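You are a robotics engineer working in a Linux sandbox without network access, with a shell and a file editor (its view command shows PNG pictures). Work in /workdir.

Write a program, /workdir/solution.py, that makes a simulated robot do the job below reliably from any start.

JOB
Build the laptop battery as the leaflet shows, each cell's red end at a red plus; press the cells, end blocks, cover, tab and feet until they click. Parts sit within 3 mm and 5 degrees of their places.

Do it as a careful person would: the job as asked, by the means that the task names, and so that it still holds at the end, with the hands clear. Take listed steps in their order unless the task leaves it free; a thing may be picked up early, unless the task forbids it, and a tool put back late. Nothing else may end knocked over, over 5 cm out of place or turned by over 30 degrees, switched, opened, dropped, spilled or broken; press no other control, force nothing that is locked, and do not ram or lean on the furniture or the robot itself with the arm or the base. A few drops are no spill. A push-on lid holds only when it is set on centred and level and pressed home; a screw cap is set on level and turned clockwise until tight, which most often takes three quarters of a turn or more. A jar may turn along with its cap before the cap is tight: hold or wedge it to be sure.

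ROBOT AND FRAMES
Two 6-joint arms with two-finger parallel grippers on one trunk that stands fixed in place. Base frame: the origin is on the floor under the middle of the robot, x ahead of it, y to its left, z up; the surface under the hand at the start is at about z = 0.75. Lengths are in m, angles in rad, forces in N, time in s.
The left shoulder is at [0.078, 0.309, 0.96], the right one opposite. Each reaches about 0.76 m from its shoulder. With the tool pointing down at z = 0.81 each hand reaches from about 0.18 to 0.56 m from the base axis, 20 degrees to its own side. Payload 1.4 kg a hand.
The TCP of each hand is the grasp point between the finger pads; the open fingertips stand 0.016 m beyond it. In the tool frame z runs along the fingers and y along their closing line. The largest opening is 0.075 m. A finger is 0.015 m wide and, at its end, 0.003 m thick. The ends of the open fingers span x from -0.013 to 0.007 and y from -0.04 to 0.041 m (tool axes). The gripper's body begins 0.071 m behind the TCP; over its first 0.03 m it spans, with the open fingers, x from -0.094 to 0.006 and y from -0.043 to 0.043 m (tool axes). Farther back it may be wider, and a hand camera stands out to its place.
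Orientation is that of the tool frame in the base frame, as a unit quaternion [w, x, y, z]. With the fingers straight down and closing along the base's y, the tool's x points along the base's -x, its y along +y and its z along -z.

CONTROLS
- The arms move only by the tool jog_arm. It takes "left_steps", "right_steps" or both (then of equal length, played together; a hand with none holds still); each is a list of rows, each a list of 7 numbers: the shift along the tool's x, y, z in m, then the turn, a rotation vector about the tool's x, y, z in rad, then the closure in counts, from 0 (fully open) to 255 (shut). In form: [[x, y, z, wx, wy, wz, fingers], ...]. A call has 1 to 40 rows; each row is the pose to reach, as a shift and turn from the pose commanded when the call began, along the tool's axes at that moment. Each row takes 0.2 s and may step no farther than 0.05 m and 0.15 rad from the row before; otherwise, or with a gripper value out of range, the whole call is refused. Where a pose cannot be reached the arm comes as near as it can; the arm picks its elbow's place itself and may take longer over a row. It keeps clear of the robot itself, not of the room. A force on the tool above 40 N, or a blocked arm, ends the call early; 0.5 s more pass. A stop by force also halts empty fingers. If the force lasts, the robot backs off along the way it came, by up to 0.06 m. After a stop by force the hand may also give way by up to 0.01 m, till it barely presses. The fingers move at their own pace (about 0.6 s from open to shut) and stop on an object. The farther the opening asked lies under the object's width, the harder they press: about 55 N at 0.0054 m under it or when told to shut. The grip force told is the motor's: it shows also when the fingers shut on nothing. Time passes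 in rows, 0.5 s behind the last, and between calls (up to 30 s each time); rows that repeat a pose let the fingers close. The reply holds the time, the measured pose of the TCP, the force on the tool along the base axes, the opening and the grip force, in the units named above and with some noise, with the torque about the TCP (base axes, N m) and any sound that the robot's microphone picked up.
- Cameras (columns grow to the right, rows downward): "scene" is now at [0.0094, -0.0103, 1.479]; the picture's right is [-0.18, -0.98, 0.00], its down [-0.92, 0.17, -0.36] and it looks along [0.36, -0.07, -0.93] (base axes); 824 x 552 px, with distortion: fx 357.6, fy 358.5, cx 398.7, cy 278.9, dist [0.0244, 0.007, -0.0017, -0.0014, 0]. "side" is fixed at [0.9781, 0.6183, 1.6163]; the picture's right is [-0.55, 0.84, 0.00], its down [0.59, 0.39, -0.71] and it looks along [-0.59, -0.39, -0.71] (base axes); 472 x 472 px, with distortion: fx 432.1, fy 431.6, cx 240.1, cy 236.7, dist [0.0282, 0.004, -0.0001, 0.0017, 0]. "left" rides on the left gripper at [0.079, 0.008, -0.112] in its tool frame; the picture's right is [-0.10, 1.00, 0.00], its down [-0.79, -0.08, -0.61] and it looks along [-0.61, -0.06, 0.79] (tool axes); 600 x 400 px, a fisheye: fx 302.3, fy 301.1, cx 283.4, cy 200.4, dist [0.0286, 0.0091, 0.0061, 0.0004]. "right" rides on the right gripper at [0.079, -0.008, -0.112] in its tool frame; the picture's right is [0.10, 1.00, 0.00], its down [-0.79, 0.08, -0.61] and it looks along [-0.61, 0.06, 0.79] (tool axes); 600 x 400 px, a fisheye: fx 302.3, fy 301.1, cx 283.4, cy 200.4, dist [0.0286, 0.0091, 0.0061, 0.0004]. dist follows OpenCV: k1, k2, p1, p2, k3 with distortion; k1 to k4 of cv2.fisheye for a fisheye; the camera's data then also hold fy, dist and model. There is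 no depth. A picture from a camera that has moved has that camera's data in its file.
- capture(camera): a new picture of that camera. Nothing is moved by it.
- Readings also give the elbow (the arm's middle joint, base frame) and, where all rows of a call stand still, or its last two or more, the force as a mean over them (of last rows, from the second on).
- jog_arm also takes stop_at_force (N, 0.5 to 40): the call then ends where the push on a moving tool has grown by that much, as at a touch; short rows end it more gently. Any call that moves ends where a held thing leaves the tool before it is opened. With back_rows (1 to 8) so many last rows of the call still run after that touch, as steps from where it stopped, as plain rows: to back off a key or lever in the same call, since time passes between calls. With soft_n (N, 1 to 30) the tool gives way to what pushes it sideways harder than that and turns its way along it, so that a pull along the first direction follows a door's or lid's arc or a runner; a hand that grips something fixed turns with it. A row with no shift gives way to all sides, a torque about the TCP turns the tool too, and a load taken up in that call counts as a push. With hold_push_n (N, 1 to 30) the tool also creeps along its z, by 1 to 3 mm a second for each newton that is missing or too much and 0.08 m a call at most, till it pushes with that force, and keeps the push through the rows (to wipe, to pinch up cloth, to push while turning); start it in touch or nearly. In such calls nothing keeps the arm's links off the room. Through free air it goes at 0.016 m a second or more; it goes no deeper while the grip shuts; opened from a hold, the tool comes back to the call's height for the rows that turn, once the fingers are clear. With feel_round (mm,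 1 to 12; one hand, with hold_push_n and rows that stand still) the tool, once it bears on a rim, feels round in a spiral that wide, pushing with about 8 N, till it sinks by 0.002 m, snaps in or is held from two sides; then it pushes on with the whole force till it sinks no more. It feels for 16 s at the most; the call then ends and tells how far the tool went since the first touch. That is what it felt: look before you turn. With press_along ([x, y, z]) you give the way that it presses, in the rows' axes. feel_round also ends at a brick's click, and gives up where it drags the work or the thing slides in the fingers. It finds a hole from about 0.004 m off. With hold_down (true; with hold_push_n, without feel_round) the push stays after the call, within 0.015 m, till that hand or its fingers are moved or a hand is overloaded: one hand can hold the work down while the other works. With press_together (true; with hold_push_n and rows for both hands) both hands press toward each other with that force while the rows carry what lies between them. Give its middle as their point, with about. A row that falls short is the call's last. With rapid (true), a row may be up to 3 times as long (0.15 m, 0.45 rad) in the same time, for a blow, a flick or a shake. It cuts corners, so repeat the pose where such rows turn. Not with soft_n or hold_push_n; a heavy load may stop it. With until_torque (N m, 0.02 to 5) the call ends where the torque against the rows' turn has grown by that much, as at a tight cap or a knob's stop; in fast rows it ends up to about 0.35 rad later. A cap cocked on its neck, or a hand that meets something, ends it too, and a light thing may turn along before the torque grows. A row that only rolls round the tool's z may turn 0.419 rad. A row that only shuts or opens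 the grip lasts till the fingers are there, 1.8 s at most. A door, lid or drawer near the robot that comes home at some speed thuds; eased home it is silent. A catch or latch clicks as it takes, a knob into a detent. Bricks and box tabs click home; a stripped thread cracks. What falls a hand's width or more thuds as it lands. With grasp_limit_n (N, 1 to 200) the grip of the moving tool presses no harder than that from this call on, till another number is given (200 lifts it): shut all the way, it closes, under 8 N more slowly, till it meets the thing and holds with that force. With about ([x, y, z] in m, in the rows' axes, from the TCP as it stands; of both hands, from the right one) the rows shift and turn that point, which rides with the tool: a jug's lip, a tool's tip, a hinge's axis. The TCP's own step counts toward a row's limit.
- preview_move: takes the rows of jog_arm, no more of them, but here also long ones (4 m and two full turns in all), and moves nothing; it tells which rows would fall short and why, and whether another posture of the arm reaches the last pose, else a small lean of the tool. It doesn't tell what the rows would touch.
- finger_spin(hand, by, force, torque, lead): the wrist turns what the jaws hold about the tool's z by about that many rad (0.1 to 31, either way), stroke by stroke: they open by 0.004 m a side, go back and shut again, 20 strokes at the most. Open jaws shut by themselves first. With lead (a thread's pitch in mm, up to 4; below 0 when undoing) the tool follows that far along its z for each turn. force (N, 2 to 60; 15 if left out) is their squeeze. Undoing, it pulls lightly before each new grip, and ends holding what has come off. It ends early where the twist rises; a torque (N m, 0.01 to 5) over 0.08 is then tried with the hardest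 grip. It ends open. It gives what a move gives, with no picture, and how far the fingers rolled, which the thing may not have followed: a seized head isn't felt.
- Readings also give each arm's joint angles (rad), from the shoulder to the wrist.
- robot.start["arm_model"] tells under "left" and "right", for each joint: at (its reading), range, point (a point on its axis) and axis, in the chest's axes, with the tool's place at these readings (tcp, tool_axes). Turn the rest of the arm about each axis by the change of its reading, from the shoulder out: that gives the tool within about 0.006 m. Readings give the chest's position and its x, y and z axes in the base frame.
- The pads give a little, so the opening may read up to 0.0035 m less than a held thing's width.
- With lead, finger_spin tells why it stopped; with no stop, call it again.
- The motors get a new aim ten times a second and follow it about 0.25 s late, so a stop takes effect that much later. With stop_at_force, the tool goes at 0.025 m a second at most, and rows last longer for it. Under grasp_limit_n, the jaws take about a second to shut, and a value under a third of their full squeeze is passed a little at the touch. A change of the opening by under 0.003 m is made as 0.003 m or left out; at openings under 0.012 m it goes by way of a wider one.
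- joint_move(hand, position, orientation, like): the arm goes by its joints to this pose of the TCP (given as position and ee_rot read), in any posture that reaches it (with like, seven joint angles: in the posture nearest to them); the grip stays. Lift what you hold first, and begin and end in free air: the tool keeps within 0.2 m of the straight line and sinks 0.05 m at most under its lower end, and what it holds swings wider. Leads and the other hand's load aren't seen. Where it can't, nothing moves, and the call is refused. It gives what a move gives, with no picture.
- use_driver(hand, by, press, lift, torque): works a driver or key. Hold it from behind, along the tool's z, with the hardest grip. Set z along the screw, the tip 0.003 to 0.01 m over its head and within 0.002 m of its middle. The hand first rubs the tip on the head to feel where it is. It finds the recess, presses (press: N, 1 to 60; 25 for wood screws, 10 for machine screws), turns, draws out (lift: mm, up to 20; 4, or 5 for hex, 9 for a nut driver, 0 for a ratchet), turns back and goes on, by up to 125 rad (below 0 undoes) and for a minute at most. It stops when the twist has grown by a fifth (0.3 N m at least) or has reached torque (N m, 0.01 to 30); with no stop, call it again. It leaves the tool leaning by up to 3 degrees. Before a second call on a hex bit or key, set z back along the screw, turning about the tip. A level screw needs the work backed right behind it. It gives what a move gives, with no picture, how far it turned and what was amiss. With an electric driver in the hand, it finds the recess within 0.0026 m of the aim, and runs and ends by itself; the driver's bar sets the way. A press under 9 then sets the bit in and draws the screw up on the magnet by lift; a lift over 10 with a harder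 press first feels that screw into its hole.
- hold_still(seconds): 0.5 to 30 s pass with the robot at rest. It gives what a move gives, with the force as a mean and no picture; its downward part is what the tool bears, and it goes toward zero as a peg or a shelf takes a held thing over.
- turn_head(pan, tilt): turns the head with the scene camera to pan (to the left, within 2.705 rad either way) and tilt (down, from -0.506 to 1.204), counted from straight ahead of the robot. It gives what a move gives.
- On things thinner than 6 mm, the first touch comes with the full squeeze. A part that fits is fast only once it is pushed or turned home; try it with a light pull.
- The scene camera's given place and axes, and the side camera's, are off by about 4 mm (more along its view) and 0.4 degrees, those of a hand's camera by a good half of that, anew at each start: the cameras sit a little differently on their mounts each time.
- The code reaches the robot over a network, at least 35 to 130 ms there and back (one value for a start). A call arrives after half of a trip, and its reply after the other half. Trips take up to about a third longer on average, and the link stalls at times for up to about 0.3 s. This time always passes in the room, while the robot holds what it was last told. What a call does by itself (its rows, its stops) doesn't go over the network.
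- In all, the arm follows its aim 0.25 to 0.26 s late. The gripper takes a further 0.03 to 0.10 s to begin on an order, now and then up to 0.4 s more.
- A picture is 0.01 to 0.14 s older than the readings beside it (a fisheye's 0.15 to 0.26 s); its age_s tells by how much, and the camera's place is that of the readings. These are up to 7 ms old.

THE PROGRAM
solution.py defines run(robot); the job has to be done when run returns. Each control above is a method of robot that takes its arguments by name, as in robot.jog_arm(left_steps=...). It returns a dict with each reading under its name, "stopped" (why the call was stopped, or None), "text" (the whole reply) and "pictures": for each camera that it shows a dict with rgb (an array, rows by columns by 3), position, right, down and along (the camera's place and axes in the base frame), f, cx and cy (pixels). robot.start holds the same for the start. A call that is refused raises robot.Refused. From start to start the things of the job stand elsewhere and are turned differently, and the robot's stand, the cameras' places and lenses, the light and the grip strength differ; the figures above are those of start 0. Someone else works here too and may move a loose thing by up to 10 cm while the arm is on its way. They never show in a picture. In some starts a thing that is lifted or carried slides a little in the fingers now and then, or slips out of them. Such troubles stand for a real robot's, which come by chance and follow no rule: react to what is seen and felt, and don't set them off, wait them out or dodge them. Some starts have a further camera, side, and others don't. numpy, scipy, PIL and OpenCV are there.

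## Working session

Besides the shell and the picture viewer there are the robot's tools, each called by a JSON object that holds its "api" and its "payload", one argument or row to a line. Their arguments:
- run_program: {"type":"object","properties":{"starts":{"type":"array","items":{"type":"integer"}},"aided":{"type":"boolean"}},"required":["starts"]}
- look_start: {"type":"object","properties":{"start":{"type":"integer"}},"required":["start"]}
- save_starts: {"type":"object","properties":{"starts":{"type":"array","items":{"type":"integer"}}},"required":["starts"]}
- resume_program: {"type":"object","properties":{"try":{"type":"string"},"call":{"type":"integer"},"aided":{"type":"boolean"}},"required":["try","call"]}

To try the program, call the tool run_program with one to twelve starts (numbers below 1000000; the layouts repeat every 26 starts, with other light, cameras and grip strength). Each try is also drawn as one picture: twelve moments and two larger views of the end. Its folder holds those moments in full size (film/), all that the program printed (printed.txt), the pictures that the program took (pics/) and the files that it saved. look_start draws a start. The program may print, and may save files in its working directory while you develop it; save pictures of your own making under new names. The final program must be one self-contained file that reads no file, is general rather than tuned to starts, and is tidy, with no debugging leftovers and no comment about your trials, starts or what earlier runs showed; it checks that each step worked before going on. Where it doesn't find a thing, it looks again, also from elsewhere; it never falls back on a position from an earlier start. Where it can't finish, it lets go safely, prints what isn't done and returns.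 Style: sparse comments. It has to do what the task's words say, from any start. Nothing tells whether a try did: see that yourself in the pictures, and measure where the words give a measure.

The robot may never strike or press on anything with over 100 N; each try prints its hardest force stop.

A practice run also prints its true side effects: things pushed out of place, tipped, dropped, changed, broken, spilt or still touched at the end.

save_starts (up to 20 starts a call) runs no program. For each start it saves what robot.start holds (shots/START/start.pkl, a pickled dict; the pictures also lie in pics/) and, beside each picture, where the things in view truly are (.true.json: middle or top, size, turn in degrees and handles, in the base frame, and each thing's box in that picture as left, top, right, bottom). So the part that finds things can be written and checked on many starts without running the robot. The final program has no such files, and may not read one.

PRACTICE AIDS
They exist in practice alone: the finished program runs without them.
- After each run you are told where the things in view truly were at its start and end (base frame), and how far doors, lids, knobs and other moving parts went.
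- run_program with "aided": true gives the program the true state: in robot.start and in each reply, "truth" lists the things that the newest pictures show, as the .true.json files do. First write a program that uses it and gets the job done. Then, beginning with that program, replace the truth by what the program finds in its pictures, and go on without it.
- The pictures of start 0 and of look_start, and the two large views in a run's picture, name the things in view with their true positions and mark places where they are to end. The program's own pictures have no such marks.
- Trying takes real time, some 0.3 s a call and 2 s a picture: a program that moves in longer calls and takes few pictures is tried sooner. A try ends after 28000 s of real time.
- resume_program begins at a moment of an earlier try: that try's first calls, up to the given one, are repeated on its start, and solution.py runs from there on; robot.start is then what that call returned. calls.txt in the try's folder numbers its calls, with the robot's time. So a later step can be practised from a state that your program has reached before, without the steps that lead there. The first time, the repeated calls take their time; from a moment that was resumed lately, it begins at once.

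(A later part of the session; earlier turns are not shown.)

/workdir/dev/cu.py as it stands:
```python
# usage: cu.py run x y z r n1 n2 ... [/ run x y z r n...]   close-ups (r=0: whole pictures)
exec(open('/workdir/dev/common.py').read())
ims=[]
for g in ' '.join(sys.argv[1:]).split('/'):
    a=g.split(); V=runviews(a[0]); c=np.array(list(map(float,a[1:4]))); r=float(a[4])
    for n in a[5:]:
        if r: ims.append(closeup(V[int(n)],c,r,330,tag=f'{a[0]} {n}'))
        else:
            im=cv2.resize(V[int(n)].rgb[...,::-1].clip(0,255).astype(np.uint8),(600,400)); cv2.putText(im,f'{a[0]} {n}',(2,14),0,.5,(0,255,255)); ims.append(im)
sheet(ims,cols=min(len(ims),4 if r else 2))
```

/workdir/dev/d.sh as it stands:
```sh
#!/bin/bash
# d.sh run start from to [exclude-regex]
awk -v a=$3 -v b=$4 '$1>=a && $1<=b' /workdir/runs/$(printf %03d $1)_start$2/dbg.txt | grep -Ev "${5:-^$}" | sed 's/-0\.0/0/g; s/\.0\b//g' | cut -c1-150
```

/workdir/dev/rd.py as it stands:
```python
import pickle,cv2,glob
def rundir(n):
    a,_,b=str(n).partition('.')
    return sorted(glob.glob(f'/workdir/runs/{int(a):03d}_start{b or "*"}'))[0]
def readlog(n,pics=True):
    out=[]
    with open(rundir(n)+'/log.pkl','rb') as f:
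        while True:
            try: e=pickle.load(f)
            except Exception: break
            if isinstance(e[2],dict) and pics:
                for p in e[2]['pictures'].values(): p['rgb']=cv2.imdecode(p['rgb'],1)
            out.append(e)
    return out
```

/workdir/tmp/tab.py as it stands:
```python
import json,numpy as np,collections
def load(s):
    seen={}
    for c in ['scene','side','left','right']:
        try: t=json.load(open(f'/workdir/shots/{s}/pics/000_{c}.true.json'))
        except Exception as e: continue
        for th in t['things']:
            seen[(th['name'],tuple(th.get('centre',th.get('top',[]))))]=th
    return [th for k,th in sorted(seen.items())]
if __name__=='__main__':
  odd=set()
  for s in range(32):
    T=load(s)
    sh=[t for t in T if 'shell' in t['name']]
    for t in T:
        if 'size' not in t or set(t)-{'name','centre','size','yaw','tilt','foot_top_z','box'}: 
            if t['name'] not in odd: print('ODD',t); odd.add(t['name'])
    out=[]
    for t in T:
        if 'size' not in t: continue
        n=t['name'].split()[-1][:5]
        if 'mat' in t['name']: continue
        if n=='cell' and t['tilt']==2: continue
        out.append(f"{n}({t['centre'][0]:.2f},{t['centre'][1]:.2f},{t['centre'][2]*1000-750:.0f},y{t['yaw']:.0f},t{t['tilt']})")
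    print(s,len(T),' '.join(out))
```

View /workdir/tmp/o1.png

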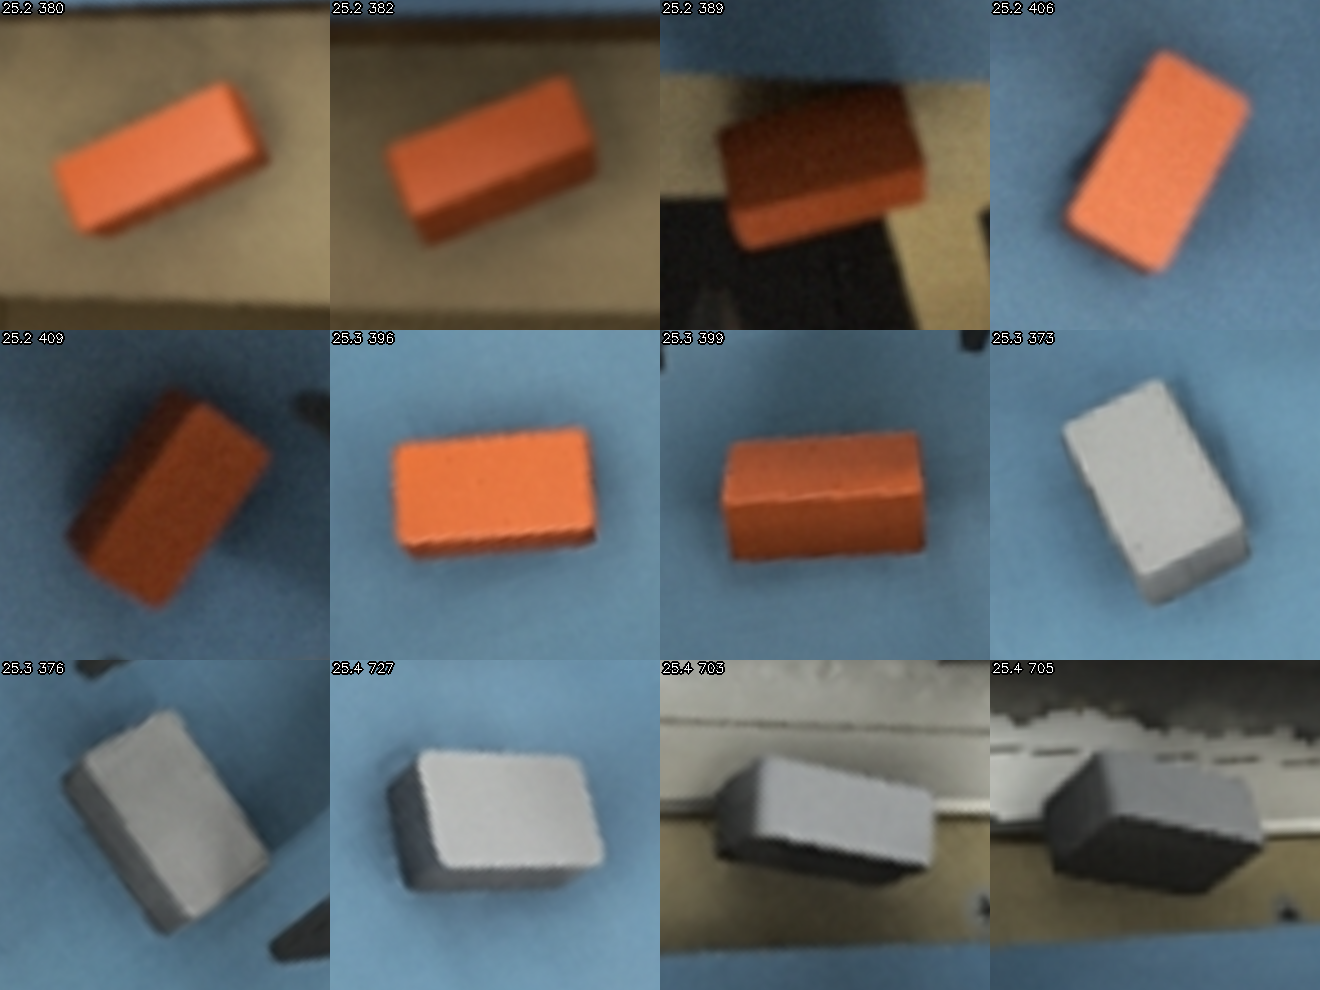

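```bash
cd /workdir && dev/d.sh 25 4 519 600 "shell"; dev/d.sh 25 4 636 670 "shell"
```

```text
519 ===== left foot 
524 look r 0.63/40 0.00/0 [3.3 -0.7 0.2 0 -0.2 -0.1] 
524 measure foot 1.07 True [372.8 43 -4.5 0 0 127] TRUE [373.5 40 -5] y-57 t0
524 refine foot 0.61/106 True [373 42.6 -4.6 0.4 0.1 124.9] TRUE [373.5 40 -5] y-57 t0
524 plan right 7.45 False take [366.2 34.9 8.7 164.7 38.6 -154.9] leave [55.2 -115 19 180 40 0] 
527 look r 0.63/72 0.00/0 [-0.7 0.2 0.1 -0.1 0 0.2] 
527 refine foot 0.34/112 True [374.6 41.8 -4.6 0.3 0.1 124.5] TRUE [373.5 40 -5] y-57 t0
528 landed [-1 2.2 6.4 0.4 -0.4 0.3] 
530 landed [3.5 0.5 6.3 0.3 -0.3 0.1] 
532 landed [2.8 1.7 6.2 0.6 -0.2 -0.1] 
534 landed [2 0.1 6.2 0.2 0 0.1] 
535 TROUBLE something is in the way of the right hand 
541 look l 0.75/293 0.63/365 [0.1 0.3 0.4 0.1 0 -0.1] 
546 look r 0.67/47 0.00/0 [2 -0.3 0.1 0 -0.1 0] 
546 measure foot 1.02 True [372.4 43 -4.5 0 0 124.4] TRUE [373.5 40 -5] y-56 t0
546 refine foot 0.61/110 True [372.7 43.1 -4.6 0.4 0.9 124.4] TRUE [373.5 40 -5] y-56 t0
546 plan right 7.32 False take [365.7 35.5 8.7 165.7 38.7 -154.8] leave [55.2 -115 19 180 40 0] 
549 look r 0.77/76 0.00/0 [-1.2 -0.5 -1.1 -0.3 0 0.3] 
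549 refine foot 0.34/110 True [374.3 41.7 -4.5 0.3 1 124.4] TRUE [373.5 40 -5] y-56 t0
550 landed [-1.4 -0.6 5 -0.5 -0.2 0.4] 
552 landed [2.9 0.9 5.2 0.2 -0.4 0.1] 
554 landed [2.7 1 5.1 0.6 -0.6 -0.1] 
556 landed [1.3 -2.2 4.8 -0.6 0 0] 
557 TROUBLE something is in the way of the right hand 
563 look l 0.76/308 0.62/387 [0.1 -0.1 0.1 0 0 0] 
568 look r 0.69/47 0.00/0 [1.5 -0.2 0.1 0 -0.1 0] 
568 measure foot 1.02 True [372.8 43 -4.5 0 0 127.9] TRUE [373.5 40 -5] y-56 t0
568 refine foot 0.57/109 True [372.8 43 -4.6 0.4 0.3 125.7] TRUE [373.5 40 -5] y-56 t0
568 plan right 7.36 False take [366 35.1 8.7 165 38.6 -153.9] leave [55.2 -115 19 180 40 0] 
571 look r 0.81/69 0.00/0 [-1.1 -0.1 -0.6 -0.1 0 0.1] 
571 refine foot 0.41/109 True [374.4 42.3 -4.5 0.3 0.6 124.3] TRUE [373.5 40 -5] y-56 t0
572 landed [-0.7 -0.1 4.5 -0.3 -0.9 0.4] 
574 landed [-1.1 2.7 4.8 0.3 -0.2 0.4] 
576 landed [1 0.6 4.8 0.4 -0.1 0.3] 
578 landed [2 -2.6 4.6 -1.1 -0.4 -0.1] 
579 TROUBLE something is in the way of the right hand 
585 look l 0.74/294 0.62/372 [0 -0.1 0.1 0 0 0] 
590 look r 0.72/54 0.00/0 [1.5 -0.2 0.1 0 -0.1 -0.1] 
590 measure foot 1.00 True [371.8 43.7 -4.5 0 0 128.2] TRUE [372.7 41.2 -5] y-55 t0
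590 refine foot 0.55/108 True [372 43.3 -4.6 0.4 0.2 126.2] TRUE [372.7 41.2 -5] y-55 t0
590 plan right 6.71 False take [364.6 36.4 8.9 172.5 39.3 -148.6] leave [55.2 -115 19 180 40 0] 
594 look r 0.71/62 0.00/0 [-2.5 -1 -2.7 -0.3 0.1 0.1] 
594 refine foot 0.48/85 True [374.3 42.8 -4.4 0.6 0 126.4] TRUE [372.7 41.2 -5] y-55 t0
595 landed [-6.2 -3.7 2.7 -1.4 0.1 0.9] 
597 landed [-2.3 -0.4 3.8 -0.6 0 0.4] 
599 landed [3.4 2 5.7 0.9 0.1 -0.5] 
636 look r 0.70/63 0.00/0 [1.3 0.7 1 0.2 0 -0.1] 
636 measure foot 1.13 True [373.7 40 -4.5 0 0 -50.5] TRUE [373 38.1 -5] y-54 t0
636 refine foot 0.66/131 True [373.6 40.1 -4.7 -0.5 -0.6 -51.5] TRUE [373 38.1 -5] y-54 t0
636 plan right 6.18 False take [366.4 33 8.8 173 39.3 -146] leave [55.2 -115 19 180 40 0] 
639 look r 0.83/67 0.00/0 [-1.3 0.1 -0.6 0 0.1 0] 
639 refine foot 0.33/94 False [374.6 39.6 -4.6 -0.5 -0.6 -51.7] TRUE [373 38.1 -5] y-54 t0
639 TROUBLE the foot is not under the fingers 
645 look l 0.75/309 0.62/383 [0 0.1 0 0 0 0.1] 
650 look r 0.59/93 0.00/0 [1.1 0 -0.2 0 0.1 0] 
650 measure foot 1.10 True [373.5 40.3 -4.5 0 0 -50.1] TRUE [373 38.1 -5] y-54 t0
650 refine foot 0.64/130 True [373.4 40.5 -4.6 -0.5 -1 -51.2] TRUE [373 38.1 -5] y-54 t0
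650 plan right 6.30 False take [366.2 33.4 8.9 173.5 39.3 -145.4] leave [55.2 -115 19 180 40 0] 
653 look r 0.80/73 0.00/0 [-1.7 0.2 -0.6 0 0.1 0.1] 
653 refine foot 0.29/91 False [374.5 39.8 -4.6 -0.4 -0.9 -51.7] TRUE [373 38.1 -5] y-54 t0
654 landed [-2.4 -3.6 2.8 -1 -0.4 -0.2] 
656 landed [-2.3 -0.9 2.4 -0.3 0.1 0] 
658 landed [-2.1 -6.2 2.7 -1.7 0.2 0.1] 
660 landed [1.7 -2.8 2.9 -0.4 -0.5 -0.1] 
661 width 15.50 16.00 
662 look r 0.81/74 0.00/0 [-0.1 0 0 0 0 0] 
662 hold 0.44/54 [-2 0.6 -0.5 0 -0.4 0.2] 15.50 
667 look r 0.72/106 0.68/186 [0.5 1.9 1.4 0 0 -0.2] 
668 set down [0.4 0.2 -2.1 -0.6 0.8 -0.4] 
```

```bash
cd /workdir && dev/d.sh 25 4 20 198 "shell|look|found"; dev/d.sh 25 4 415 470 "shell|look|found"
```

```text
20 polarity -0.14 0.19 6 
20 ===== gauge 
22 measure gauge 1.27 True [202.9 -127.8 7.5 0 0 3.6] TRUE [189 -129.4 7] y-177 t0
22 refine gauge 0.83/168 True [202.9 -127.7 7.5 -0.3 0.1 3.6] TRUE [189 -129.4 7] y-177 t0
22 plan left 2.19 True take [196.9 -129.2 22.4 172.6 39.7 178.8] leave [-121.7 0.4 29 -180 40 -179.9] 
28 refine gauge 0.09/198 False [203.1 -127.1 7.6 -0.4 0.2 3.6] TRUE [189 -129.4 7] y-177 t0
28 TROUBLE the gauge is not under the fingers 
36 measure gauge 1.24 True [202.8 -127.7 7.5 0 0 3.6] TRUE [189 -129.4 7] y-177 t0
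36 refine gauge 0.81/194 True [202.8 -127.8 7.5 -0.5 0.1 3.7] TRUE [189 -129.4 7] y-177 t0
36 plan left 2.19 True take [196.8 -129.3 22.4 172.9 39.7 179.1] leave [-121.6 0.3 29 -180 40 180] 
42 refine gauge 0.10/206 False [202.8 -127.3 7.5 -0.6 0.1 3.4] TRUE [189 -129.4 7] y-177 t0
43 landed [-0.2 0.5 1.4 0.1 -0.3 0.3] 
45 landed [1.7 -1.8 -0.1 -0.1 -0.2 0] 
46 width 29.90 30.00 
47 hold 0.08/149 [-0.3 0.7 -0.2 0.1 0.6 0] 29.90 
52 hold 0.09/156 [-0.9 0.3 -0.5 0.1 -1.6 0] 29.90 
52 hold 0.47/187 [8.6 0.1 -6.8 0.4 -1 -0.8] 29.90 
54 eased in [1 1] [1.3 -4.7 3.3 -1.1 -0.4 0.1] [] 
59 hold 0.42/180 [0.1 -0.1 -0.2 0.2 -0.4 -0.4] 29.70 
59 hold 0.52/171 [1.5 -0.1 -2.5 0.3 1.3 -0.9] 29.70 
61 eased in [1 -1] [0.4 3.1 4 -0.6 -1.2 0.3] [] 
66 hold 0.59/181 [0 -0.1 -0.1 0.2 1 -0.5] 29.50 
66 hold 0.60/182 [0.2 -0.1 -0.4 0.4 1.6 -0.8] 29.50 
68 eased in [1 1] [-0.4 -3.6 3.9 -1.4 -0.3 0.4] [] 
73 hold 0.56/181 [0 -0.1 -0.1 0.2 0.2 -0.3] 29.50 
73 hold 0.57/183 [0.2 0 -0.3 0.3 0.5 -0.5] 29.50 
75 eased in [1 -1] [0 2.6 3.6 -1.3 -1.5 0.3] [] 
76 TROUBLE the gauge does not go in 
80 hold 0.58/180 [0 -0.1 0 0.2 0.6 -0.3] 29.50 
80 hold 0.58/178 [0 -0.1 0 0.2 0.7 -0.4] 29.50 
81 set down [1.4 1.7 1 0.4 0 -0.2] 
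88 measure gauge 1.11 True [-224.4 -20.5 7.5 0 0 94] TRUE [-223.4 -18.3 7] y-87 t0
88 refine gauge 0.79/192 True [-224.5 -20.4 7.4 0.1 0.1 93.6] TRUE [-223.4 -18.3 7] y-87 t0
88 plan left 0.10 True take [-224.3 -22.1 23.1 179.9 11.9 -86.4] leave [-117 0.4 29.7 -180 12 179.8] 
91 refine gauge 0.85/202 True [-224.4 -20.3 7.3 0 0.2 93.5] TRUE [-223.4 -18.3 7] y-87 t0
92 landed [-0.4 -1.2 -0.6 -0.3 0.4 -0.4] 
93 width 29.20 30.00 
94 hold 0.72/161 [-1 0 0 0.1 -0.3 -0.1] 29.20 
99 hold 0.62/170 [-0.1 0 0 0 0.3 -0.1] 29.20 
99 hold 0.63/170 [-0.1 0 0 0 0.5 -0.1] 29.20 
101 eased in [1 1] [-1.7 -1 0 -0.4 0 -0.2] [] 
106 refine gauge 0.92/158 True [-116 -0.2 13.2 0 0.4 -0.3] TRUE [-115.7 0.2 14] y179 t0
106 in seat [-0.1 0.1 0.6 0 0.4 -0.3] 
108 touch [-2.7 -0.9 -1.5 -0.3 0.4 -0.3] 
109 press 14 [-0.7 1 -0.7 0 0.1 0.1] ['heard: snap'] 
110 ===== contact block 
112 measure block 0.54 True [63.7 -164.8 2.5 13.4 6.3 -24.8] TRUE [62.7 -164.9 2] y-28 t17
112 refine block 0.69/361 True [63.6 -165.2 2.6 14.4 5.2 -26.4] TRUE [62.7 -164.9 2] y-28 t17
114 measure block 0.60 True [63.1 -164.8 2.5 -13.1 -7.1 152.1] TRUE [62.7 -164.9 2] y-28 t17
114 refine block 0.69/327 True [63 -165.4 2.5 -13.7 -5.8 152.4] TRUE [62.7 -164.9 2] y-28 t17
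114 plan right 1.59 True take [60.1 -174.7 18.9 171 49.3 -124.5] leave [115 -6 32.3 180 36 -90.1] 
121 refine block 0.12/340 False [65 -163 2.9 -13.4 -5.4 153.2] TRUE [62.7 -164.9 2] y-28 t17
121 TROUBLE the block is not under the fingers 
126 measure block 0.76 True [75.1 -164.9 2.5 13.2 6.7 -26.4] TRUE [62.7 -164.9 2] y-28 t17
126 refine block 0.73/320 True [74.8 -165 2.5 13.6 6.1 -25.5] TRUE [62.7 -164.9 2] y-28 t17
128 measure block 0.78 True [74.8 -164.9 2.5 13.2 6.8 -26.7] TRUE [62.7 -164.9 2] y-28 t17
128 refine block 0.68/349 True [74.6 -165.1 2.4 14.2 6.1 -27.1] TRUE [62.7 -164.9 2] y-28 t17
128 plan right 1.17 True take [72 -174 19.2 171.3 45.9 -123.4] leave [115 -5.1 32.6 180 32 -90] 
131 refine block 0.41/339 True [76.9 -164.6 2.3 14.6 5.2 -25.3] TRUE [62.7 -164.9 2] y-28 t17
132 landed [-0.2 0.4 0.8 -0.1 0.1 -0.2] 
133 width 18.90 20.00 
134 hold 0.22/310 [-0.4 0 0.2 0 0 -0.1] 18.90 
139 hold 0.18/314 [0.2 0.1 0.2 0.1 0.1 -0.3] 18.90 
139 hold 0.20/320 [-0.3 0.2 3.2 0.1 -4.4 -0.4] 18.90 
141 eased in [1 1] [8.2 -0.4 7.2 -0.1 -1.1 -0.8] [] 
145 hold 0.18/315 [-0.3 0.2 0 0.1 -0.3 0] 18.70 
145 hold 0.22/311 [-1.8 0.3 4.4 0.1 -5.2 -0.2] 18.70 
147 eased in [1 -1] [5.4 33.2 9.5 6.8 -0.2 -0.9] [] 
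151 hold 0.28/305 [-1.7 0 -0.5 0 0.6 0] 18.70 
151 hold 0.34/303 [-2.7 0.1 0.9 0 -0.2 0.1] 18.70 
151 TROUBLE the contact block does not go in 
155 hold 0.29/304 [-0.4 0 0.2 0 -0.4 0] 18.70 
155 hold 0.30/304 [-1.5 0.1 1.8 -0.1 -1 0.1] 18.70 
156 set down [-0.5 -1.8 1.7 -0.5 -0.1 0.1] 
163 measure block 1.16 True [178.4 -115 7.5 0 0 0.1] TRUE [169.8 -115.3 7] y-1 t0
163 refine block 0.85/301 True [178.6 -114.8 7.4 -0.2 0.1 -0.1] TRUE [169.8 -115.3 7] y-1 t0
163 plan right 1.09 True take [178.6 -120.1 25.8 179.9 35.8 -90.2] leave [116.8 -6.9 32.2 180 36 -90.1] 
166 refine block 0.23/335 True [180.2 -116.8 7.1 -0.8 0.1 -1.3] TRUE [169.8 -115.3 7] y-1 t0
167 landed [-1.3 0.9 0.3 0.2 0 0] 
168 width 18.90 20.00 
169 hold 0.22/279 [-0.7 0.3 0.1 0.1 1.6 0.2] 18.90 
174 hold 0.20/297 [0.4 0 0.2 0 -2 -0.1] 18.90 
174 hold 0.27/281 [-3 0 5.6 -0.2 -3.2 -0.5] 18.90 
176 eased in [1 1] [1 -2.7 4.6 -0.6 -0.4 -0.1] [] 
181 hold 0.17/317 [0.3 0.1 0.2 0 -1.3 0.3] 18.70 
181 hold 0.43/101 [-2.5 0.1 9.1 0 5.7 0.2] 18.70 
183 eased in [1 -1] [-1.1 18.6 4 3.7 0.8 -0.5] [] 
188 hold 0.32/211 [-0.4 0.1 -0.1 -0.1 0.9 0] 18.70 
188 hold 0.25/290 [-1.7 0.1 -1.8 -0.1 -6.9 0] 18.70 
190 eased in [1 1] [0.8 0.6 -2.2 0.3 -0.2 -0.3] [] 
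195 refine block 0.41/291 True [115.1 0.1 13.9 1.4 0.4 -0.2] TRUE [115.9 -0.9 14] y0 t0
195 in seat [0 0.4 1.4 1.4 0.3 -0.2] 
197 touch [0.1 0.7 3 0.1 0 0.1] 
198 press 14 [-0.2 -0.2 -1.2 -0.2 -0.2 0] ['heard: snap'] 
415 ===== board 
420 measure board 0.74 True [207.9 26 9 0 0 167.1] TRUE [208.3 22.5 9] y-13 t0
420 refine board 0.53/674 True [208.6 25.9 9 -1.5 -0.5 168.4] TRUE [208.3 22.5 9] y-13 t0
420 plan right 8.48 True take [249.7 12.9 26.3 -152.2 41.1 7.3] leave [11.7 -2.7 33.3 -163.5 42.8 11.2] 
423 refine board 0.61/205 True [206.4 24.9 9 -1.6 0.4 168.2] TRUE [208.3 22.5 9] y-13 t0
424 landed [5 2.5 5 1.1 -0.1 -0.4] 
426 landed [-0.1 0.8 0.3 0 0 0.1] 
427 width 7.70 9.00 
428 hold 0.48/99 [-1.2 0.3 -0.3 0 0.3 0.3] 7.70 
433 hold 0.45/101 [-0.1 0 0 -0.1 -0.2 0.1] 7.70 
433 hold 0.46/95 [-0.3 0 0.2 -0.1 -0.3 0.1] 7.70 
433 TROUBLE the board does not go in 
436 hold 0.46/94 [-0.1 -0.1 0 -0.1 0.1 0.1] 7.70 
436 hold 0.45/96 [-0.6 0 0.8 -0.1 -0.1 0.1] 7.70 
437 set down [-1.4 -3.9 -0.3 -0.8 -0.1 0.1] 
450 measure board 1.10 True [224.6 -13.9 9 0 0 -119.9] TRUE [224.6 -15.6 9] y-120 t0
450 refine board 0.67/605 True [224.2 -13.9 8.9 -1.5 0.6 -120.2] TRUE [224.6 -15.6 9] y-120 t0
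450 plan left 6.72 True take [199.5 -49.2 26.4 -156.1 42.1 -103.9] leave [-73.2 0 33.6 180 44 179.9] 
456 refine board 0.40/349 True [225 -13 8.6 -0.6 0.2 -119.7] TRUE [224.6 -15.6 9] y-120 t0
457 landed [1.8 -0.7 -0.1 0.3 -0.1 -0.3] 
458 width 7.90 9.00 
459 hold 0.39/95 [-0.3 0 0.1 0.1 0.7 -0.2] 7.90 
464 hold 0.38/99 [0 0.1 0.1 0 -0.1 0] 7.70 
464 hold 0.42/97 [-1.1 0 1.6 -0.1 -0.5 -0.1] 7.70 
466 eased in [1 1] [-0.1 -2.2 -2.8 -0.4 0.3 0.2] [] 
```

```bash
cd /workdir && dev/d.sh 25 4 0 200 "found|hold|landed|width|plan|touch|press" | cut -c1-110 | head -90
```

```text
4 head view 0.56 
7 look l 0.60/358 0.76/296 [-0.9 0.9 5.4 -0.2 2.6 -2.2] 
9 look l 0.64/264 0.74/257 [-1.8 -1.1 -1.7 -0.1 0.3 -0.1] 
11 look l 0.69/310 0.81/907 [0.5 -0.4 0.6 0.2 -0.1 0] 
16 look r 0.00/0 0.00/0 [0 0 0 0 0 0] 
18 look r 0.49/95 0.31/352 [9.8 11.6 10 4.5 1.5 -1.6] 
20 look r 0.23/108 0.57/854 [-1.8 -6.5 0 2.1 0.2 0.5] 
20 polarity -0.14 0.19 6 
20 ===== gauge 
22 look r 0.54/462 0.53/334 [-1.3 -1.9 -0.4 0 -0.1 -0.1] 
22 measure gauge 1.27 True [202.9 -127.8 7.5 0 0 3.6] TRUE [189 -129.4 7] y-177 t0
22 refine gauge 0.83/168 True [202.9 -127.7 7.5 -0.3 0.1 3.6] TRUE [189 -129.4 7] y-177 t0
28 look l 0.67/89 0.82/56 [-1.4 0.7 -1.2 0.1 0.3 0.1] 
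28 refine gauge 0.09/198 False [203.1 -127.1 7.6 -0.4 0.2 3.6] TRUE [189 -129.4 7] y-177 t0
28 TROUBLE the gauge is not under the fingers 
31 look l 0.64/315 0.76/734 [1 -1 -0.8 -0.1 -0.1 0.2] 
31 shell 0.76/738 [-0.4 -0.2 0.2 -0.2 0 0] 
36 look r 0.58/411 0.56/259 [-0.1 -0.6 0.2 0.1 0.1 -0.3] 
36 measure gauge 1.24 True [202.8 -127.7 7.5 0 0 3.6] TRUE [189 -129.4 7] y-177 t0
36 refine gauge 0.81/194 True [202.8 -127.8 7.5 -0.5 0.1 3.7] TRUE [189 -129.4 7] y-177 t0
42 look l 0.84/60 0.84/56 [-0.2 -0.3 0.1 0.1 0 -0.1] 
42 refine gauge 0.10/206 False [202.8 -127.3 7.5 -0.6 0.1 3.4] TRUE [189 -129.4 7] y-177 t0
47 look l 0.72/85 0.76/35 [-0.3 0.9 -0.1 0.1 0 -0.1] 
52 look l 0.52/260 0.58/286 [0.8 0.4 0.9 0.1 -0.1 0] 
52 shell 0.61/269 [-0.5 0.2 0 -0.2 0.1 0] 
54 eased in [1 1] [1.3 -4.7 3.3 -1.1 -0.4 0.1] [] 
59 look l 0.59/241 0.62/326 [0.1 -0.1 0 -0.1 0 0.1] 
59 shell 0.64/306 [-1 -0.6 -0.2 -0.6 0.2 0] 
61 eased in [1 -1] [0.4 3.1 4 -0.6 -1.2 0.3] [] 
66 look l 0.58/214 0.65/352 [0.2 0.1 0.2 0.1 0 -0.1] 
66 shell 0.65/353 [-0.4 0.3 0.2 -0.2 0.1 -0.1] 
68 eased in [1 1] [-0.4 -3.6 3.9 -1.4 -0.3 0.4] [] 
73 look l 0.57/212 0.65/322 [-0.2 0.1 -0.1 0 0 0] 
73 shell 0.65/326 [-0.4 -0.5 0.1 -0.3 0.1 -0.1] 
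75 eased in [1 -1] [0 2.6 3.6 -1.3 -1.5 0.3] [] 
76 TROUBLE the gauge does not go in 
80 look l 0.76/425 0.78/281 [1.2 0.4 0 0.2 -0.3 0] 
81 set down [1.4 1.7 1 0.4 0 -0.2] 
86 look l 0.71/305 0.79/709 [-0.6 -0.2 0.5 0 0 0] 
86 shell 0.79/702 [0 -0.1 0.3 -0.1 -0.1 -0.3] 
88 look l 0.59/378 0.76/509 [0.2 -0.4 0.1 -0.1 -0.1 -0.1] 
88 measure gauge 1.11 True [-224.4 -20.5 7.5 0 0 94] TRUE [-223.4 -18.3 7] y-87 t0
88 refine gauge 0.79/192 True [-224.5 -20.4 7.4 0.1 0.1 93.6] TRUE [-223.4 -18.3 7] y-87 t0
91 look l 0.73/340 0.84/493 [0.7 0.4 -0.1 0.1 -0.1 -0.1] 
91 refine gauge 0.85/202 True [-224.4 -20.3 7.3 0 0.2 93.5] TRUE [-223.4 -18.3 7] y-87 t0
94 look l 0.75/358 0.83/405 [-0.1 0 0.1 0 0 0] 
99 look l 0.56/321 0.58/332 [-0.5 -0.2 0.5 -0.1 0 0.1] 
99 shell 0.60/319 [0.8 -0.3 -0.7 0.5 -0.2 0.2] 
101 eased in [1 1] [-1.7 -1 0 -0.4 0 -0.2] [] 
106 look l 0.66/313 0.79/692 [0.1 -0.5 -1.3 -0.1 0.1 0.1] 
106 shell 0.79/705 [-0.9 -0.8 0.3 -0.3 0.1 0] 
106 refine gauge 0.92/158 True [-116 -0.2 13.2 0 0.4 -0.3] TRUE [-115.7 0.2 14] y179 t0
106 in seat [-0.1 0.1 0.6 0 0.4 -0.3] 
110 ===== contact block 
112 look l 0.75/192 0.80/445 [-0.5 -0.7 -1.3 0 0.3 -0.1] 
112 measure block 0.54 True [63.7 -164.8 2.5 13.4 6.3 -24.8] TRUE [62.7 -164.9 2] y-28 t17
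112 refine block 0.69/361 True [63.6 -165.2 2.6 14.4 5.2 -26.4] TRUE [62.7 -164.9 2] y-28 t17
114 look l 0.69/66 0.85/417 [-0.4 0.9 0.5 0.2 0 0] 
114 measure block 0.60 True [63.1 -164.8 2.5 -13.1 -7.1 152.1] TRUE [62.7 -164.9 2] y-28 t17
114 refine block 0.69/327 True [63 -165.4 2.5 -13.7 -5.8 152.4] TRUE [62.7 -164.9 2] y-28 t17
121 look r 0.60/238 0.24/122 [0.9 -2.2 0.7 0.1 0.5 -0.1] 
121 refine block 0.12/340 False [65 -163 2.9 -13.4 -5.4 153.2] TRUE [62.7 -164.9 2] y-28 t17
121 TROUBLE the block is not under the fingers 
124 look r 0.29/156 0.57/709 [-4.4 -2.5 -0.6 0 0.3 0.5] 
124 shell 0.74/725 [10.2 -1.6 0.8 -0.8 0.6 0.5] 
126 look r 0.67/457 0.60/316 [-0.1 -2.8 0.6 0.1 -0.1 0] 
126 measure block 0.76 True [75.1 -164.9 2.5 13.2 6.7 -26.4] TRUE [62.7 -164.9 2] y-28 t17
126 refine block 0.73/320 True [74.8 -165 2.5 13.6 6.1 -25.5] TRUE [62.7 -164.9 2] y-28 t17
128 look r 0.56/209 0.48/241 [-1.8 -2.3 0.9 0.3 0.1 -0.2] 
128 measure block 0.78 True [74.8 -164.9 2.5 13.2 6.8 -26.7] TRUE [62.7 -164.9 2] y-28 t17
128 refine block 0.68/349 True [74.6 -165.1 2.4 14.2 6.1 -27.1] TRUE [62.7 -164.9 2] y-28 t17
131 look r 0.64/278 0.16/106 [1.5 -2.5 0.3 -0.3 -0.4 0.1] 
131 refine block 0.41/339 True [76.9 -164.6 2.3 14.6 5.2 -25.3] TRUE [62.7 -164.9 2] y-28 t17
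134 look r 0.50/187 0.30/36 [0.9 -0.5 1.1 0 -0.3 0.1] 
139 look r 0.22/119 0.62/791 [-3 0 -1 -0.1 0.1 0] 
139 shell 0.77/871 [8.3 -4.1 2.5 -0.8 0.2 0.6] 
141 eased in [1 1] [8.2 -0.4 7.2 -0.1 -1.1 -0.8] [] 
145 look r 0.26/115 0.64/769 [-0.5 -0.1 -0.5 0 -0.1 0.1] 
145 shell 0.76/842 [8 -2.4 1.7 -0.9 0.5 0.4] 
147 eased in [1 -1] [5.4 33.2 9.5 6.8 -0.2 -0.9] [] 
151 look r 0.19/103 0.62/906 [-3 0.8 -0.8 -0.1 0.1 0] 
151 shell 0.78/963 [-1 -3.9 3 -0.8 0.3 0.5] 
151 TROUBLE the contact block does not go in 
155 look r 0.63/459 0.33/203 [-2.8 -3.7 2.2 0.8 0.2 0.6] 
156 set down [-0.5 -1.8 1.7 -0.5 -0.1 0.1] 
161 look r 0.34/147 0.62/687 [0.2 0.5 -0.5 0 -0.1 0] 
161 shell 0.75/700 [7.3 -2.1 1.6 -0.2 0.4 0.4] 
163 look r 0.58/421 0.60/399 [-0.3 1 -0.5 0.1 -0.1 -0.2] 
163 measure block 1.16 True [178.4 -115 7.5 0 0 0.1] TRUE [169.8 -115.3 7] y-1 t0
163 refine block 0.85/301 True [178.6 -114.8 7.4 -0.2 0.1 -0.1] TRUE [169.8 -115.3 7] y-1 t0
```

```bash
cd /workdir && python3 dev/cu.py 25.4 0 0 0 0 16 18 20 22 524 527; cat dev/replay.py; python3 dev/truth.py | cut -c1-170 | head -30
```

```text
import sys,os,io,contextlib; sys.path+=['/workdir/dev']
from rd import readlog
class Done(BaseException): pass
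def replay(run,sol,patch=None,upto=10**9):
    L=readlog(run)
    class Fake:
        class Refused(Exception): pass
        start=L[0][2]; n=0
        def __getattr__(s,name):
            def call(**kw):
                s.n+=1
                if s.n>=min(len(L),upto+1): raise Done()
                assert L[s.n][0]==name,(s.n,name,L[s.n][0])
                if isinstance(L[s.n][2],str): raise s.Refused(L[s.n][2])
                return L[s.n][2]
            return call
    G={'__name__':'sol'}; exec(compile(open(sol).read(),sol,'exec'),G)
    if patch: patch(G)
    os.makedirs('/tmp/rp',exist_ok=True); os.chdir('/tmp/rp')
    try: G['run'](Fake())
    except Done: pass
    return G
0 [459. -39.] -104 cover(22,-144,8,y1) block(314,-47,7,y-103) foot(243,-106,5,y16) foot(-23,60,5,y83) tab(324,-144,3,y127,T38) board(193,10,9,y-49) gauge(365,-46,-3,y9) c
1 [479.   4.] -88 block(311,-57,7,y102) cell(-181,-130,9,y174) cell(-183,42,11,y-122) foot(-64,-164,-5,y-115) foot(187,-47,5,y-90) tab(367,-21,-5,y-100) board(292,33,9,y8
2 [433.  62.] -89 block(241,75,4,y-129,T24) cell(-184,-61,9,y6) foot(178,-130,5,y84) foot(271,-61,5,y-50) tab(-8,-167,-3,y-155,T90) board(349,22,6,y157,T7) gauge(345,-94,
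3 [479.  35.] -82 cover(12,-126,8,y-172) block(372,-144,-3,y-100) cell(-194,42,9,y-159) foot(184,-138,5,y-5) foot(78,71,2,y-179,T35) tab(181,-98,5,y5) board(234,-36,9,y-4
4 ?
5 [447. -54.] -90 block(328,-146,5,y-107,T25) foot(147,-158,-5,y-92) foot(359,55,-5,y156) tab(208,-111,5,y-1) board(235,31,9,y2) gauge(340,-42,-3,y10) cutout(-16,-163,-6,
6 [571.  -8.] -85 block(224,-122,7,y80) cell(-170,-127,10,y109) cell(-342,66,6,y-116) foot(275,-137,5,y2) foot(233,-3,5,y-12) tab(346,-150,-5,y166) board(254,57,9,y21) ga
7 [420. -73.] -95 block(342,-98,-3,y117) cell(-266,52,9,y176) foot(286,-129,5,y-170) foot(78,81,-5,y107) tab(212,-127,5,y29) board(351,30,-1,y105) gauge(133,-157,-3,y82) 
8 [521.  39.] -94 block(308,-137,7,y-96) cell(-273,-136,9,y-161) cell(-284,74,-1,y178) foot(231,-154,2,y164,T26) foot(226,-27,5,y-157) tab(17,-175,-5,y-174) board(256,53,
9 [546. -84.] -90 block(234,-50,7,y78) cell(-236,37,9,y94) foot(93,71,2,y-9,T32) foot(275,78,-5,y93) tab(279,-153,2,y-135,T33) board(137,-169,-1,y6) gauge(381,-47,-3,y2) 
10 [472.   5.] -87 block(352,-26,-3,y-21) cell(-294,47,10,y-43) foot(167,9,5,y15) foot(149,83,-5,y-170) tab(-12,-168,-5,y-168) board(352,-133,-1,y57) gauge(256,2,7,y-138)
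11 ?
12 ?
13 [ 523. -215.] -104 cover(82,-120,8,y167) block(376,-9,-3,y-134) cell(-279,-75,9,y13) cell(-358,50,-1,y-111) foot(372,-130,-5,y87) foot(47,60,5,y107) tab(287,-105,5,y-8
14 [458.   0.] -91 block(344,-75,0,y21,T90) cell(-256,-139,9,y151) cell(-278,-67,11,y135) foot(179,-59,5,y-43) foot(201,-9,5,y-115) tab(380,-153,-5,y19) board(255,-157,-1
15 [527. 111.] -77 block(285,-99,7,y6) foot(102,-169,-5,y-6) foot(312,-144,5,y-180) tab(237,-137,5,y-1) board(253,0,9,y177) gauge(359,-55,-3,y-114) cutout(69,75,-6,y4,T90
16 [414. -56.] -102 block(124,62,7,y-115) cell(-265,-138,9,y87) cell(-274,-75,9,y16) cell(-194,-15,9,y-163) cell(-197,51,9,y-152) foot(353,-85,-5,y-5) foot(180,85,-2,y-12
17 [474.  14.] -87 block(227,-117,7,y115) cell(-279,45,9,y-165) foot(361,-72,-5,y-4) foot(360,-22,-5,y140) tab(350,-140,-5,y63) board(261,-2,9,y102) gauge(175,78,2,y100,T
18 ?
19 ?
20 [462.   4.] -83 block(277,68,6,y-145,T28) cell(-292,-131,9,y35) cell(-272,-73,9,y-176) cell(-315,38,9,y64) foot(54,-166,-5,y156) foot(76,61,5,y62) tab(200,-127,5,y43) 
21 [ 551. -127.] -93 block(345,-158,-3,y154) cell(-308,-135,9,y174) cell(-194,37,9,y-158) cell(-309,43,9,y50) foot(205,-138,5,y-91) foot(355,-18,-5,y-64) tab(243,-146,3,y
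22 [ 542. -113.] -99 block(371,1,-3,y16) cell(-261,-65,9,y-12) foot(372,-148,-5,y-67) foot(371,-77,-5,y170) tab(176,-155,1,y-46,T26) board(-21,71,0,y-1,T35) gauge(316,76,
23 ?
24 [459. -42.] -89 block(272,-49,7,y164) cell(-268,53,9,y-16) foot(-8,77,1,y-3,T26) foot(366,133,-5,y-144) tab(218,-124,5,y-126) board(172,51,9,y-1) gauge(128,-157,3,y50,
25 [416. -68.] -102 block(183,-34,7,y72) foot(311,-129,5,y89) foot(-15,-168,-5,y136) tab(59,-161,-3,y-20,T90) board(100,83,-1,y-178) gauge(206,60,7,y-35) cutout(167,-144,
```

View /workdir/tmp/o1.png

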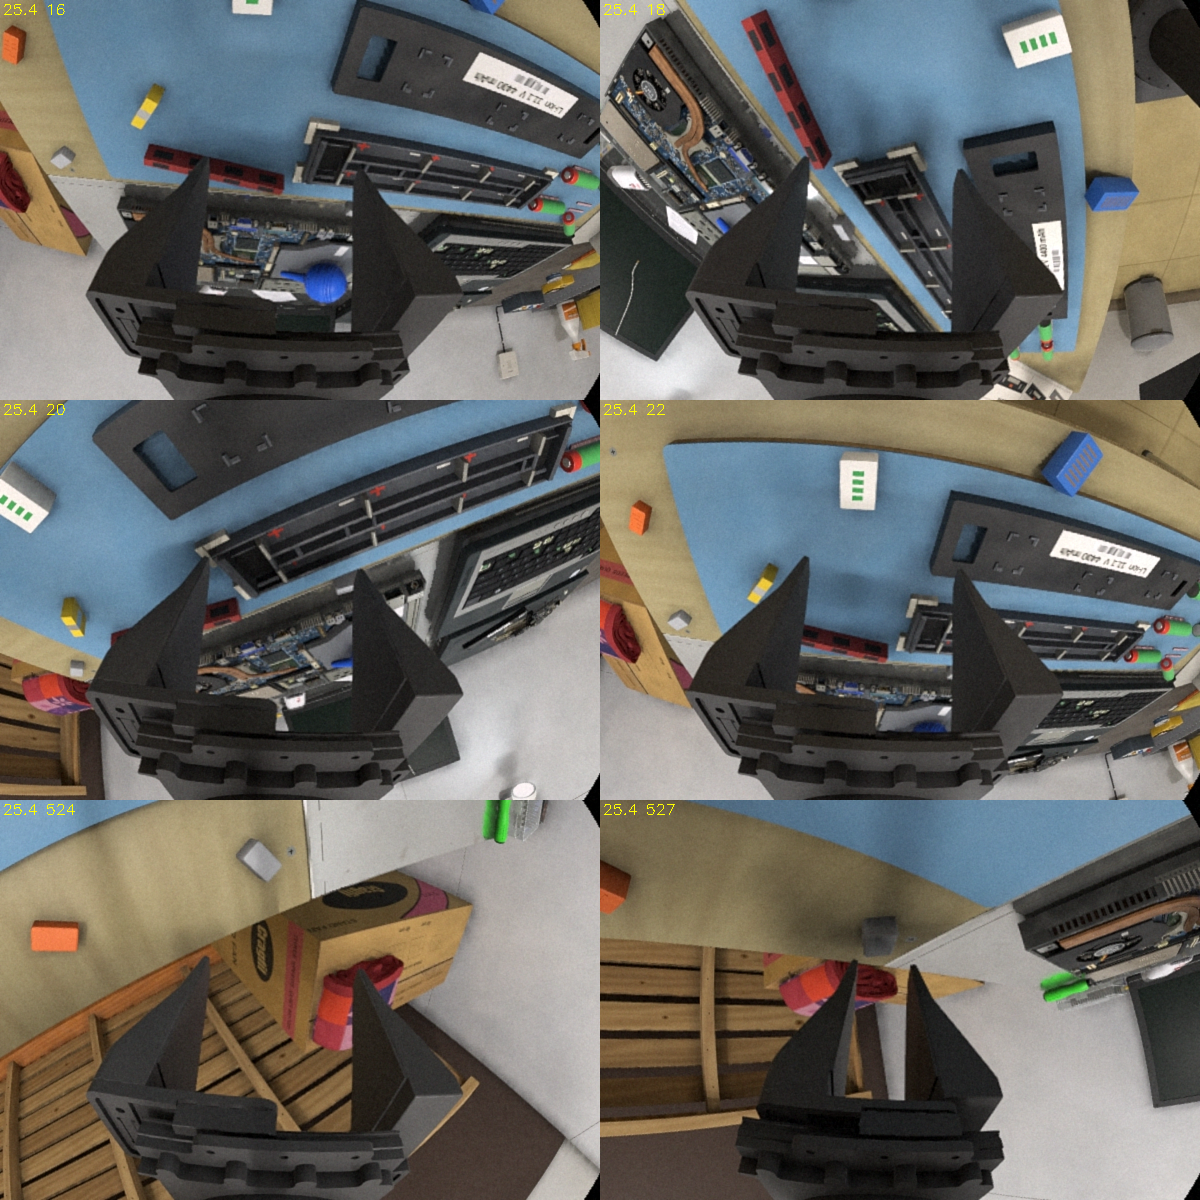

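```bash
cd /workdir
cat dev/common.py dev/rd.py; ls runs | tr '\n' ' '; df -h /workdir | tail -1
```

```text
import sys,glob,pickle,time; sys.path+=['/workdir/dev','/workdir/tmp']
for _f in sorted(glob.glob('/workdir/src/*.py')): exec(compile(open(_f).read(),_f,'exec'))
from truth import load,inwork,workframe
from rd import readlog,rundir
np.set_printoptions(suppress=True,precision=2,linewidth=200)
KINDS_BY={k.name:k for k in (CELL,GAUGE,BLOCK,BOARD,CUTOUT,COVER,FOOT,TAB)}
FR={s:(M0,M,vT) for s,M0,M,vT in pickle.load(open('/workdir/tmp/frames.pkl','rb'))}
def start(s): return pickle.load(open(f'/workdir/shots/{s}/start.pkl','rb'))
def fmt(T): return np.r_[T[:3,3],Rotation.from_matrix(T[:3,:3]).as_euler('xyz',degrees=True)]
def draw(view,solids,others=(),k=2,col=(0,255,255),im=None):
    if im is None: im=cv2.resize((255*(np.clip(view.rgb[:,:,::-1],0,255)/255)**.75).astype(np.uint8),None,fx=k,fy=k,interpolation=cv2.INTER_CUBIC)
    o=Outline(view,list(solids),list(others),np.zeros(3),np.zeros((6,6)),1.0)
    for p in o.pixels:
        x,y=np.round((p+.5)*k-.5).astype(int); im[y,x]=col
    return im
HV=pickle.load(open('/workdir/tmp/handviews.pkl','rb'))
def views(s):
    st=start(s); M0,M,vT=FR[s]; out={}
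    out['scene']=View(st['pictures']['scene'],vT)
    hide=[]
    for cam in ('left','right'):
        T,tool,sc,n=HV[s,cam]
        hide+=moved(hand_solids(75),tool)
        if n>300:
            v=View(st['pictures'][cam],T); v.hide(moved(hand_solids(75)[:5],tool),6); out[cam]=v
    out['scene'].hide(hide,4)
    return out
def trueparts(s):
    return [(KINDS_BY[n],pose(c,EZ*y*DEG),t) for n,c,y,t in inwork(load(s),FR[s][0]) if n!='shell']
def loadviews(run):
    out=[]
    with open(rundir(run)+'/views.pkl','rb') as f:
        while True:
            try: tag,d,extra=pickle.load(f)
            except Exception: break
            v=View.__new__(View); v.__dict__=d; v.rgb=v.rgb.astype(np.float32); out.append((tag,v,extra))
    return out
def closeup(v,c,r=30,n=200,tag='',solids=None):
    z=unit(c-v.eye); x=unit(EX-z*z[0]); y=np.cross(z,x); g=np.linspace(-r,r,n)
    im=cv2.remap(v.rgb,v.project(c+g[None,:,None]*x+g[:,None,None]*y).astype(np.float32),None,cv2.INTER_CUBIC)[...,::-1].clip(0,255).astype(np.uint8).copy()
    for s in solids or []:
        for e in s.edges_from(v.eye):
            d=e-v.eye; p=np.c_[d@x,d@y]/(d@z)[:,None]*norm(c-v.eye); p=((p/r+1)/2*(n-1)*16).round().astype(int); cv2.line(im,tuple(p[0]),tuple(p[1]),(255,0,255),1,cv2.LINE_AA,4)
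    cv2.putText(im,tag,(2,12),0,.42,(0,0,0),3); cv2.putText(im,tag,(2,12),0,.42,(255,255,255)); return im
def sheet(ims,path='/workdir/tmp/o1.png',cols=7):
    ims=list(ims)
    while len(ims)%cols: ims.append(ims[0]*0)
    cv2.imwrite(path,np.vstack([np.hstack(ims[i:i+cols]) for i in range(0,len(ims),cols)]))
def note(*a,**k): pass
def runviews(run):
    L=readlog(run); out={}
    with open(rundir(run)+'/vposes.pkl','rb') as f:
        while True:
            try: n,T,h=pickle.load(f)
            except Exception: break
            v=View(list(L[n][2]['pictures'].values())[0],T); v.hidden=np.unpackbits(h)[:v.hidden.size].reshape(v.hidden.shape); out[n]=v
    return out
import pickle,cv2,glob
def rundir(n):
    a,_,b=str(n).partition('.')
    return sorted(glob.glob(f'/workdir/runs/{int(a):03d}_start{b or "*"}'))[0]
def readlog(n,pics=True):
    out=[]
    with open(rundir(n)+'/log.pkl','rb') as f:
        while True:
            try: e=pickle.load(f)
            except Exception: break
            if isinstance(e[2],dict) and pics:
                for p in e[2]['pictures'].values(): p['rgb']=cv2.imdecode(p['rgb'],1)
            out.append(e)
    return out
003_start11 004_start4 005_start2 006_start28 007_start2 007_start5 008_start5 009_start5 010_start5 011_start5 012_start5 013_start7 014_start7 015_start7 016_start5 017_start31 017_start5 017_start57 018_start31 018_start5 018_start57 019_start14 019_start16 019_start19 019_start2 019_start22 019_start24 019_start4 019_start9 020_start1 020_start10 020_start17 020_start7 021_start7 022_start22 022_start6 022_start9 023_start1 023_start10 023_start17 023_start7 024_start0 024_start1 024_start12 024_start20 024_start3 024_start8 025_start0 025_start14 025_start2 025_start3 025_start4 025_start8 /dev/vda        252G  4.1G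   78G   5% /
```

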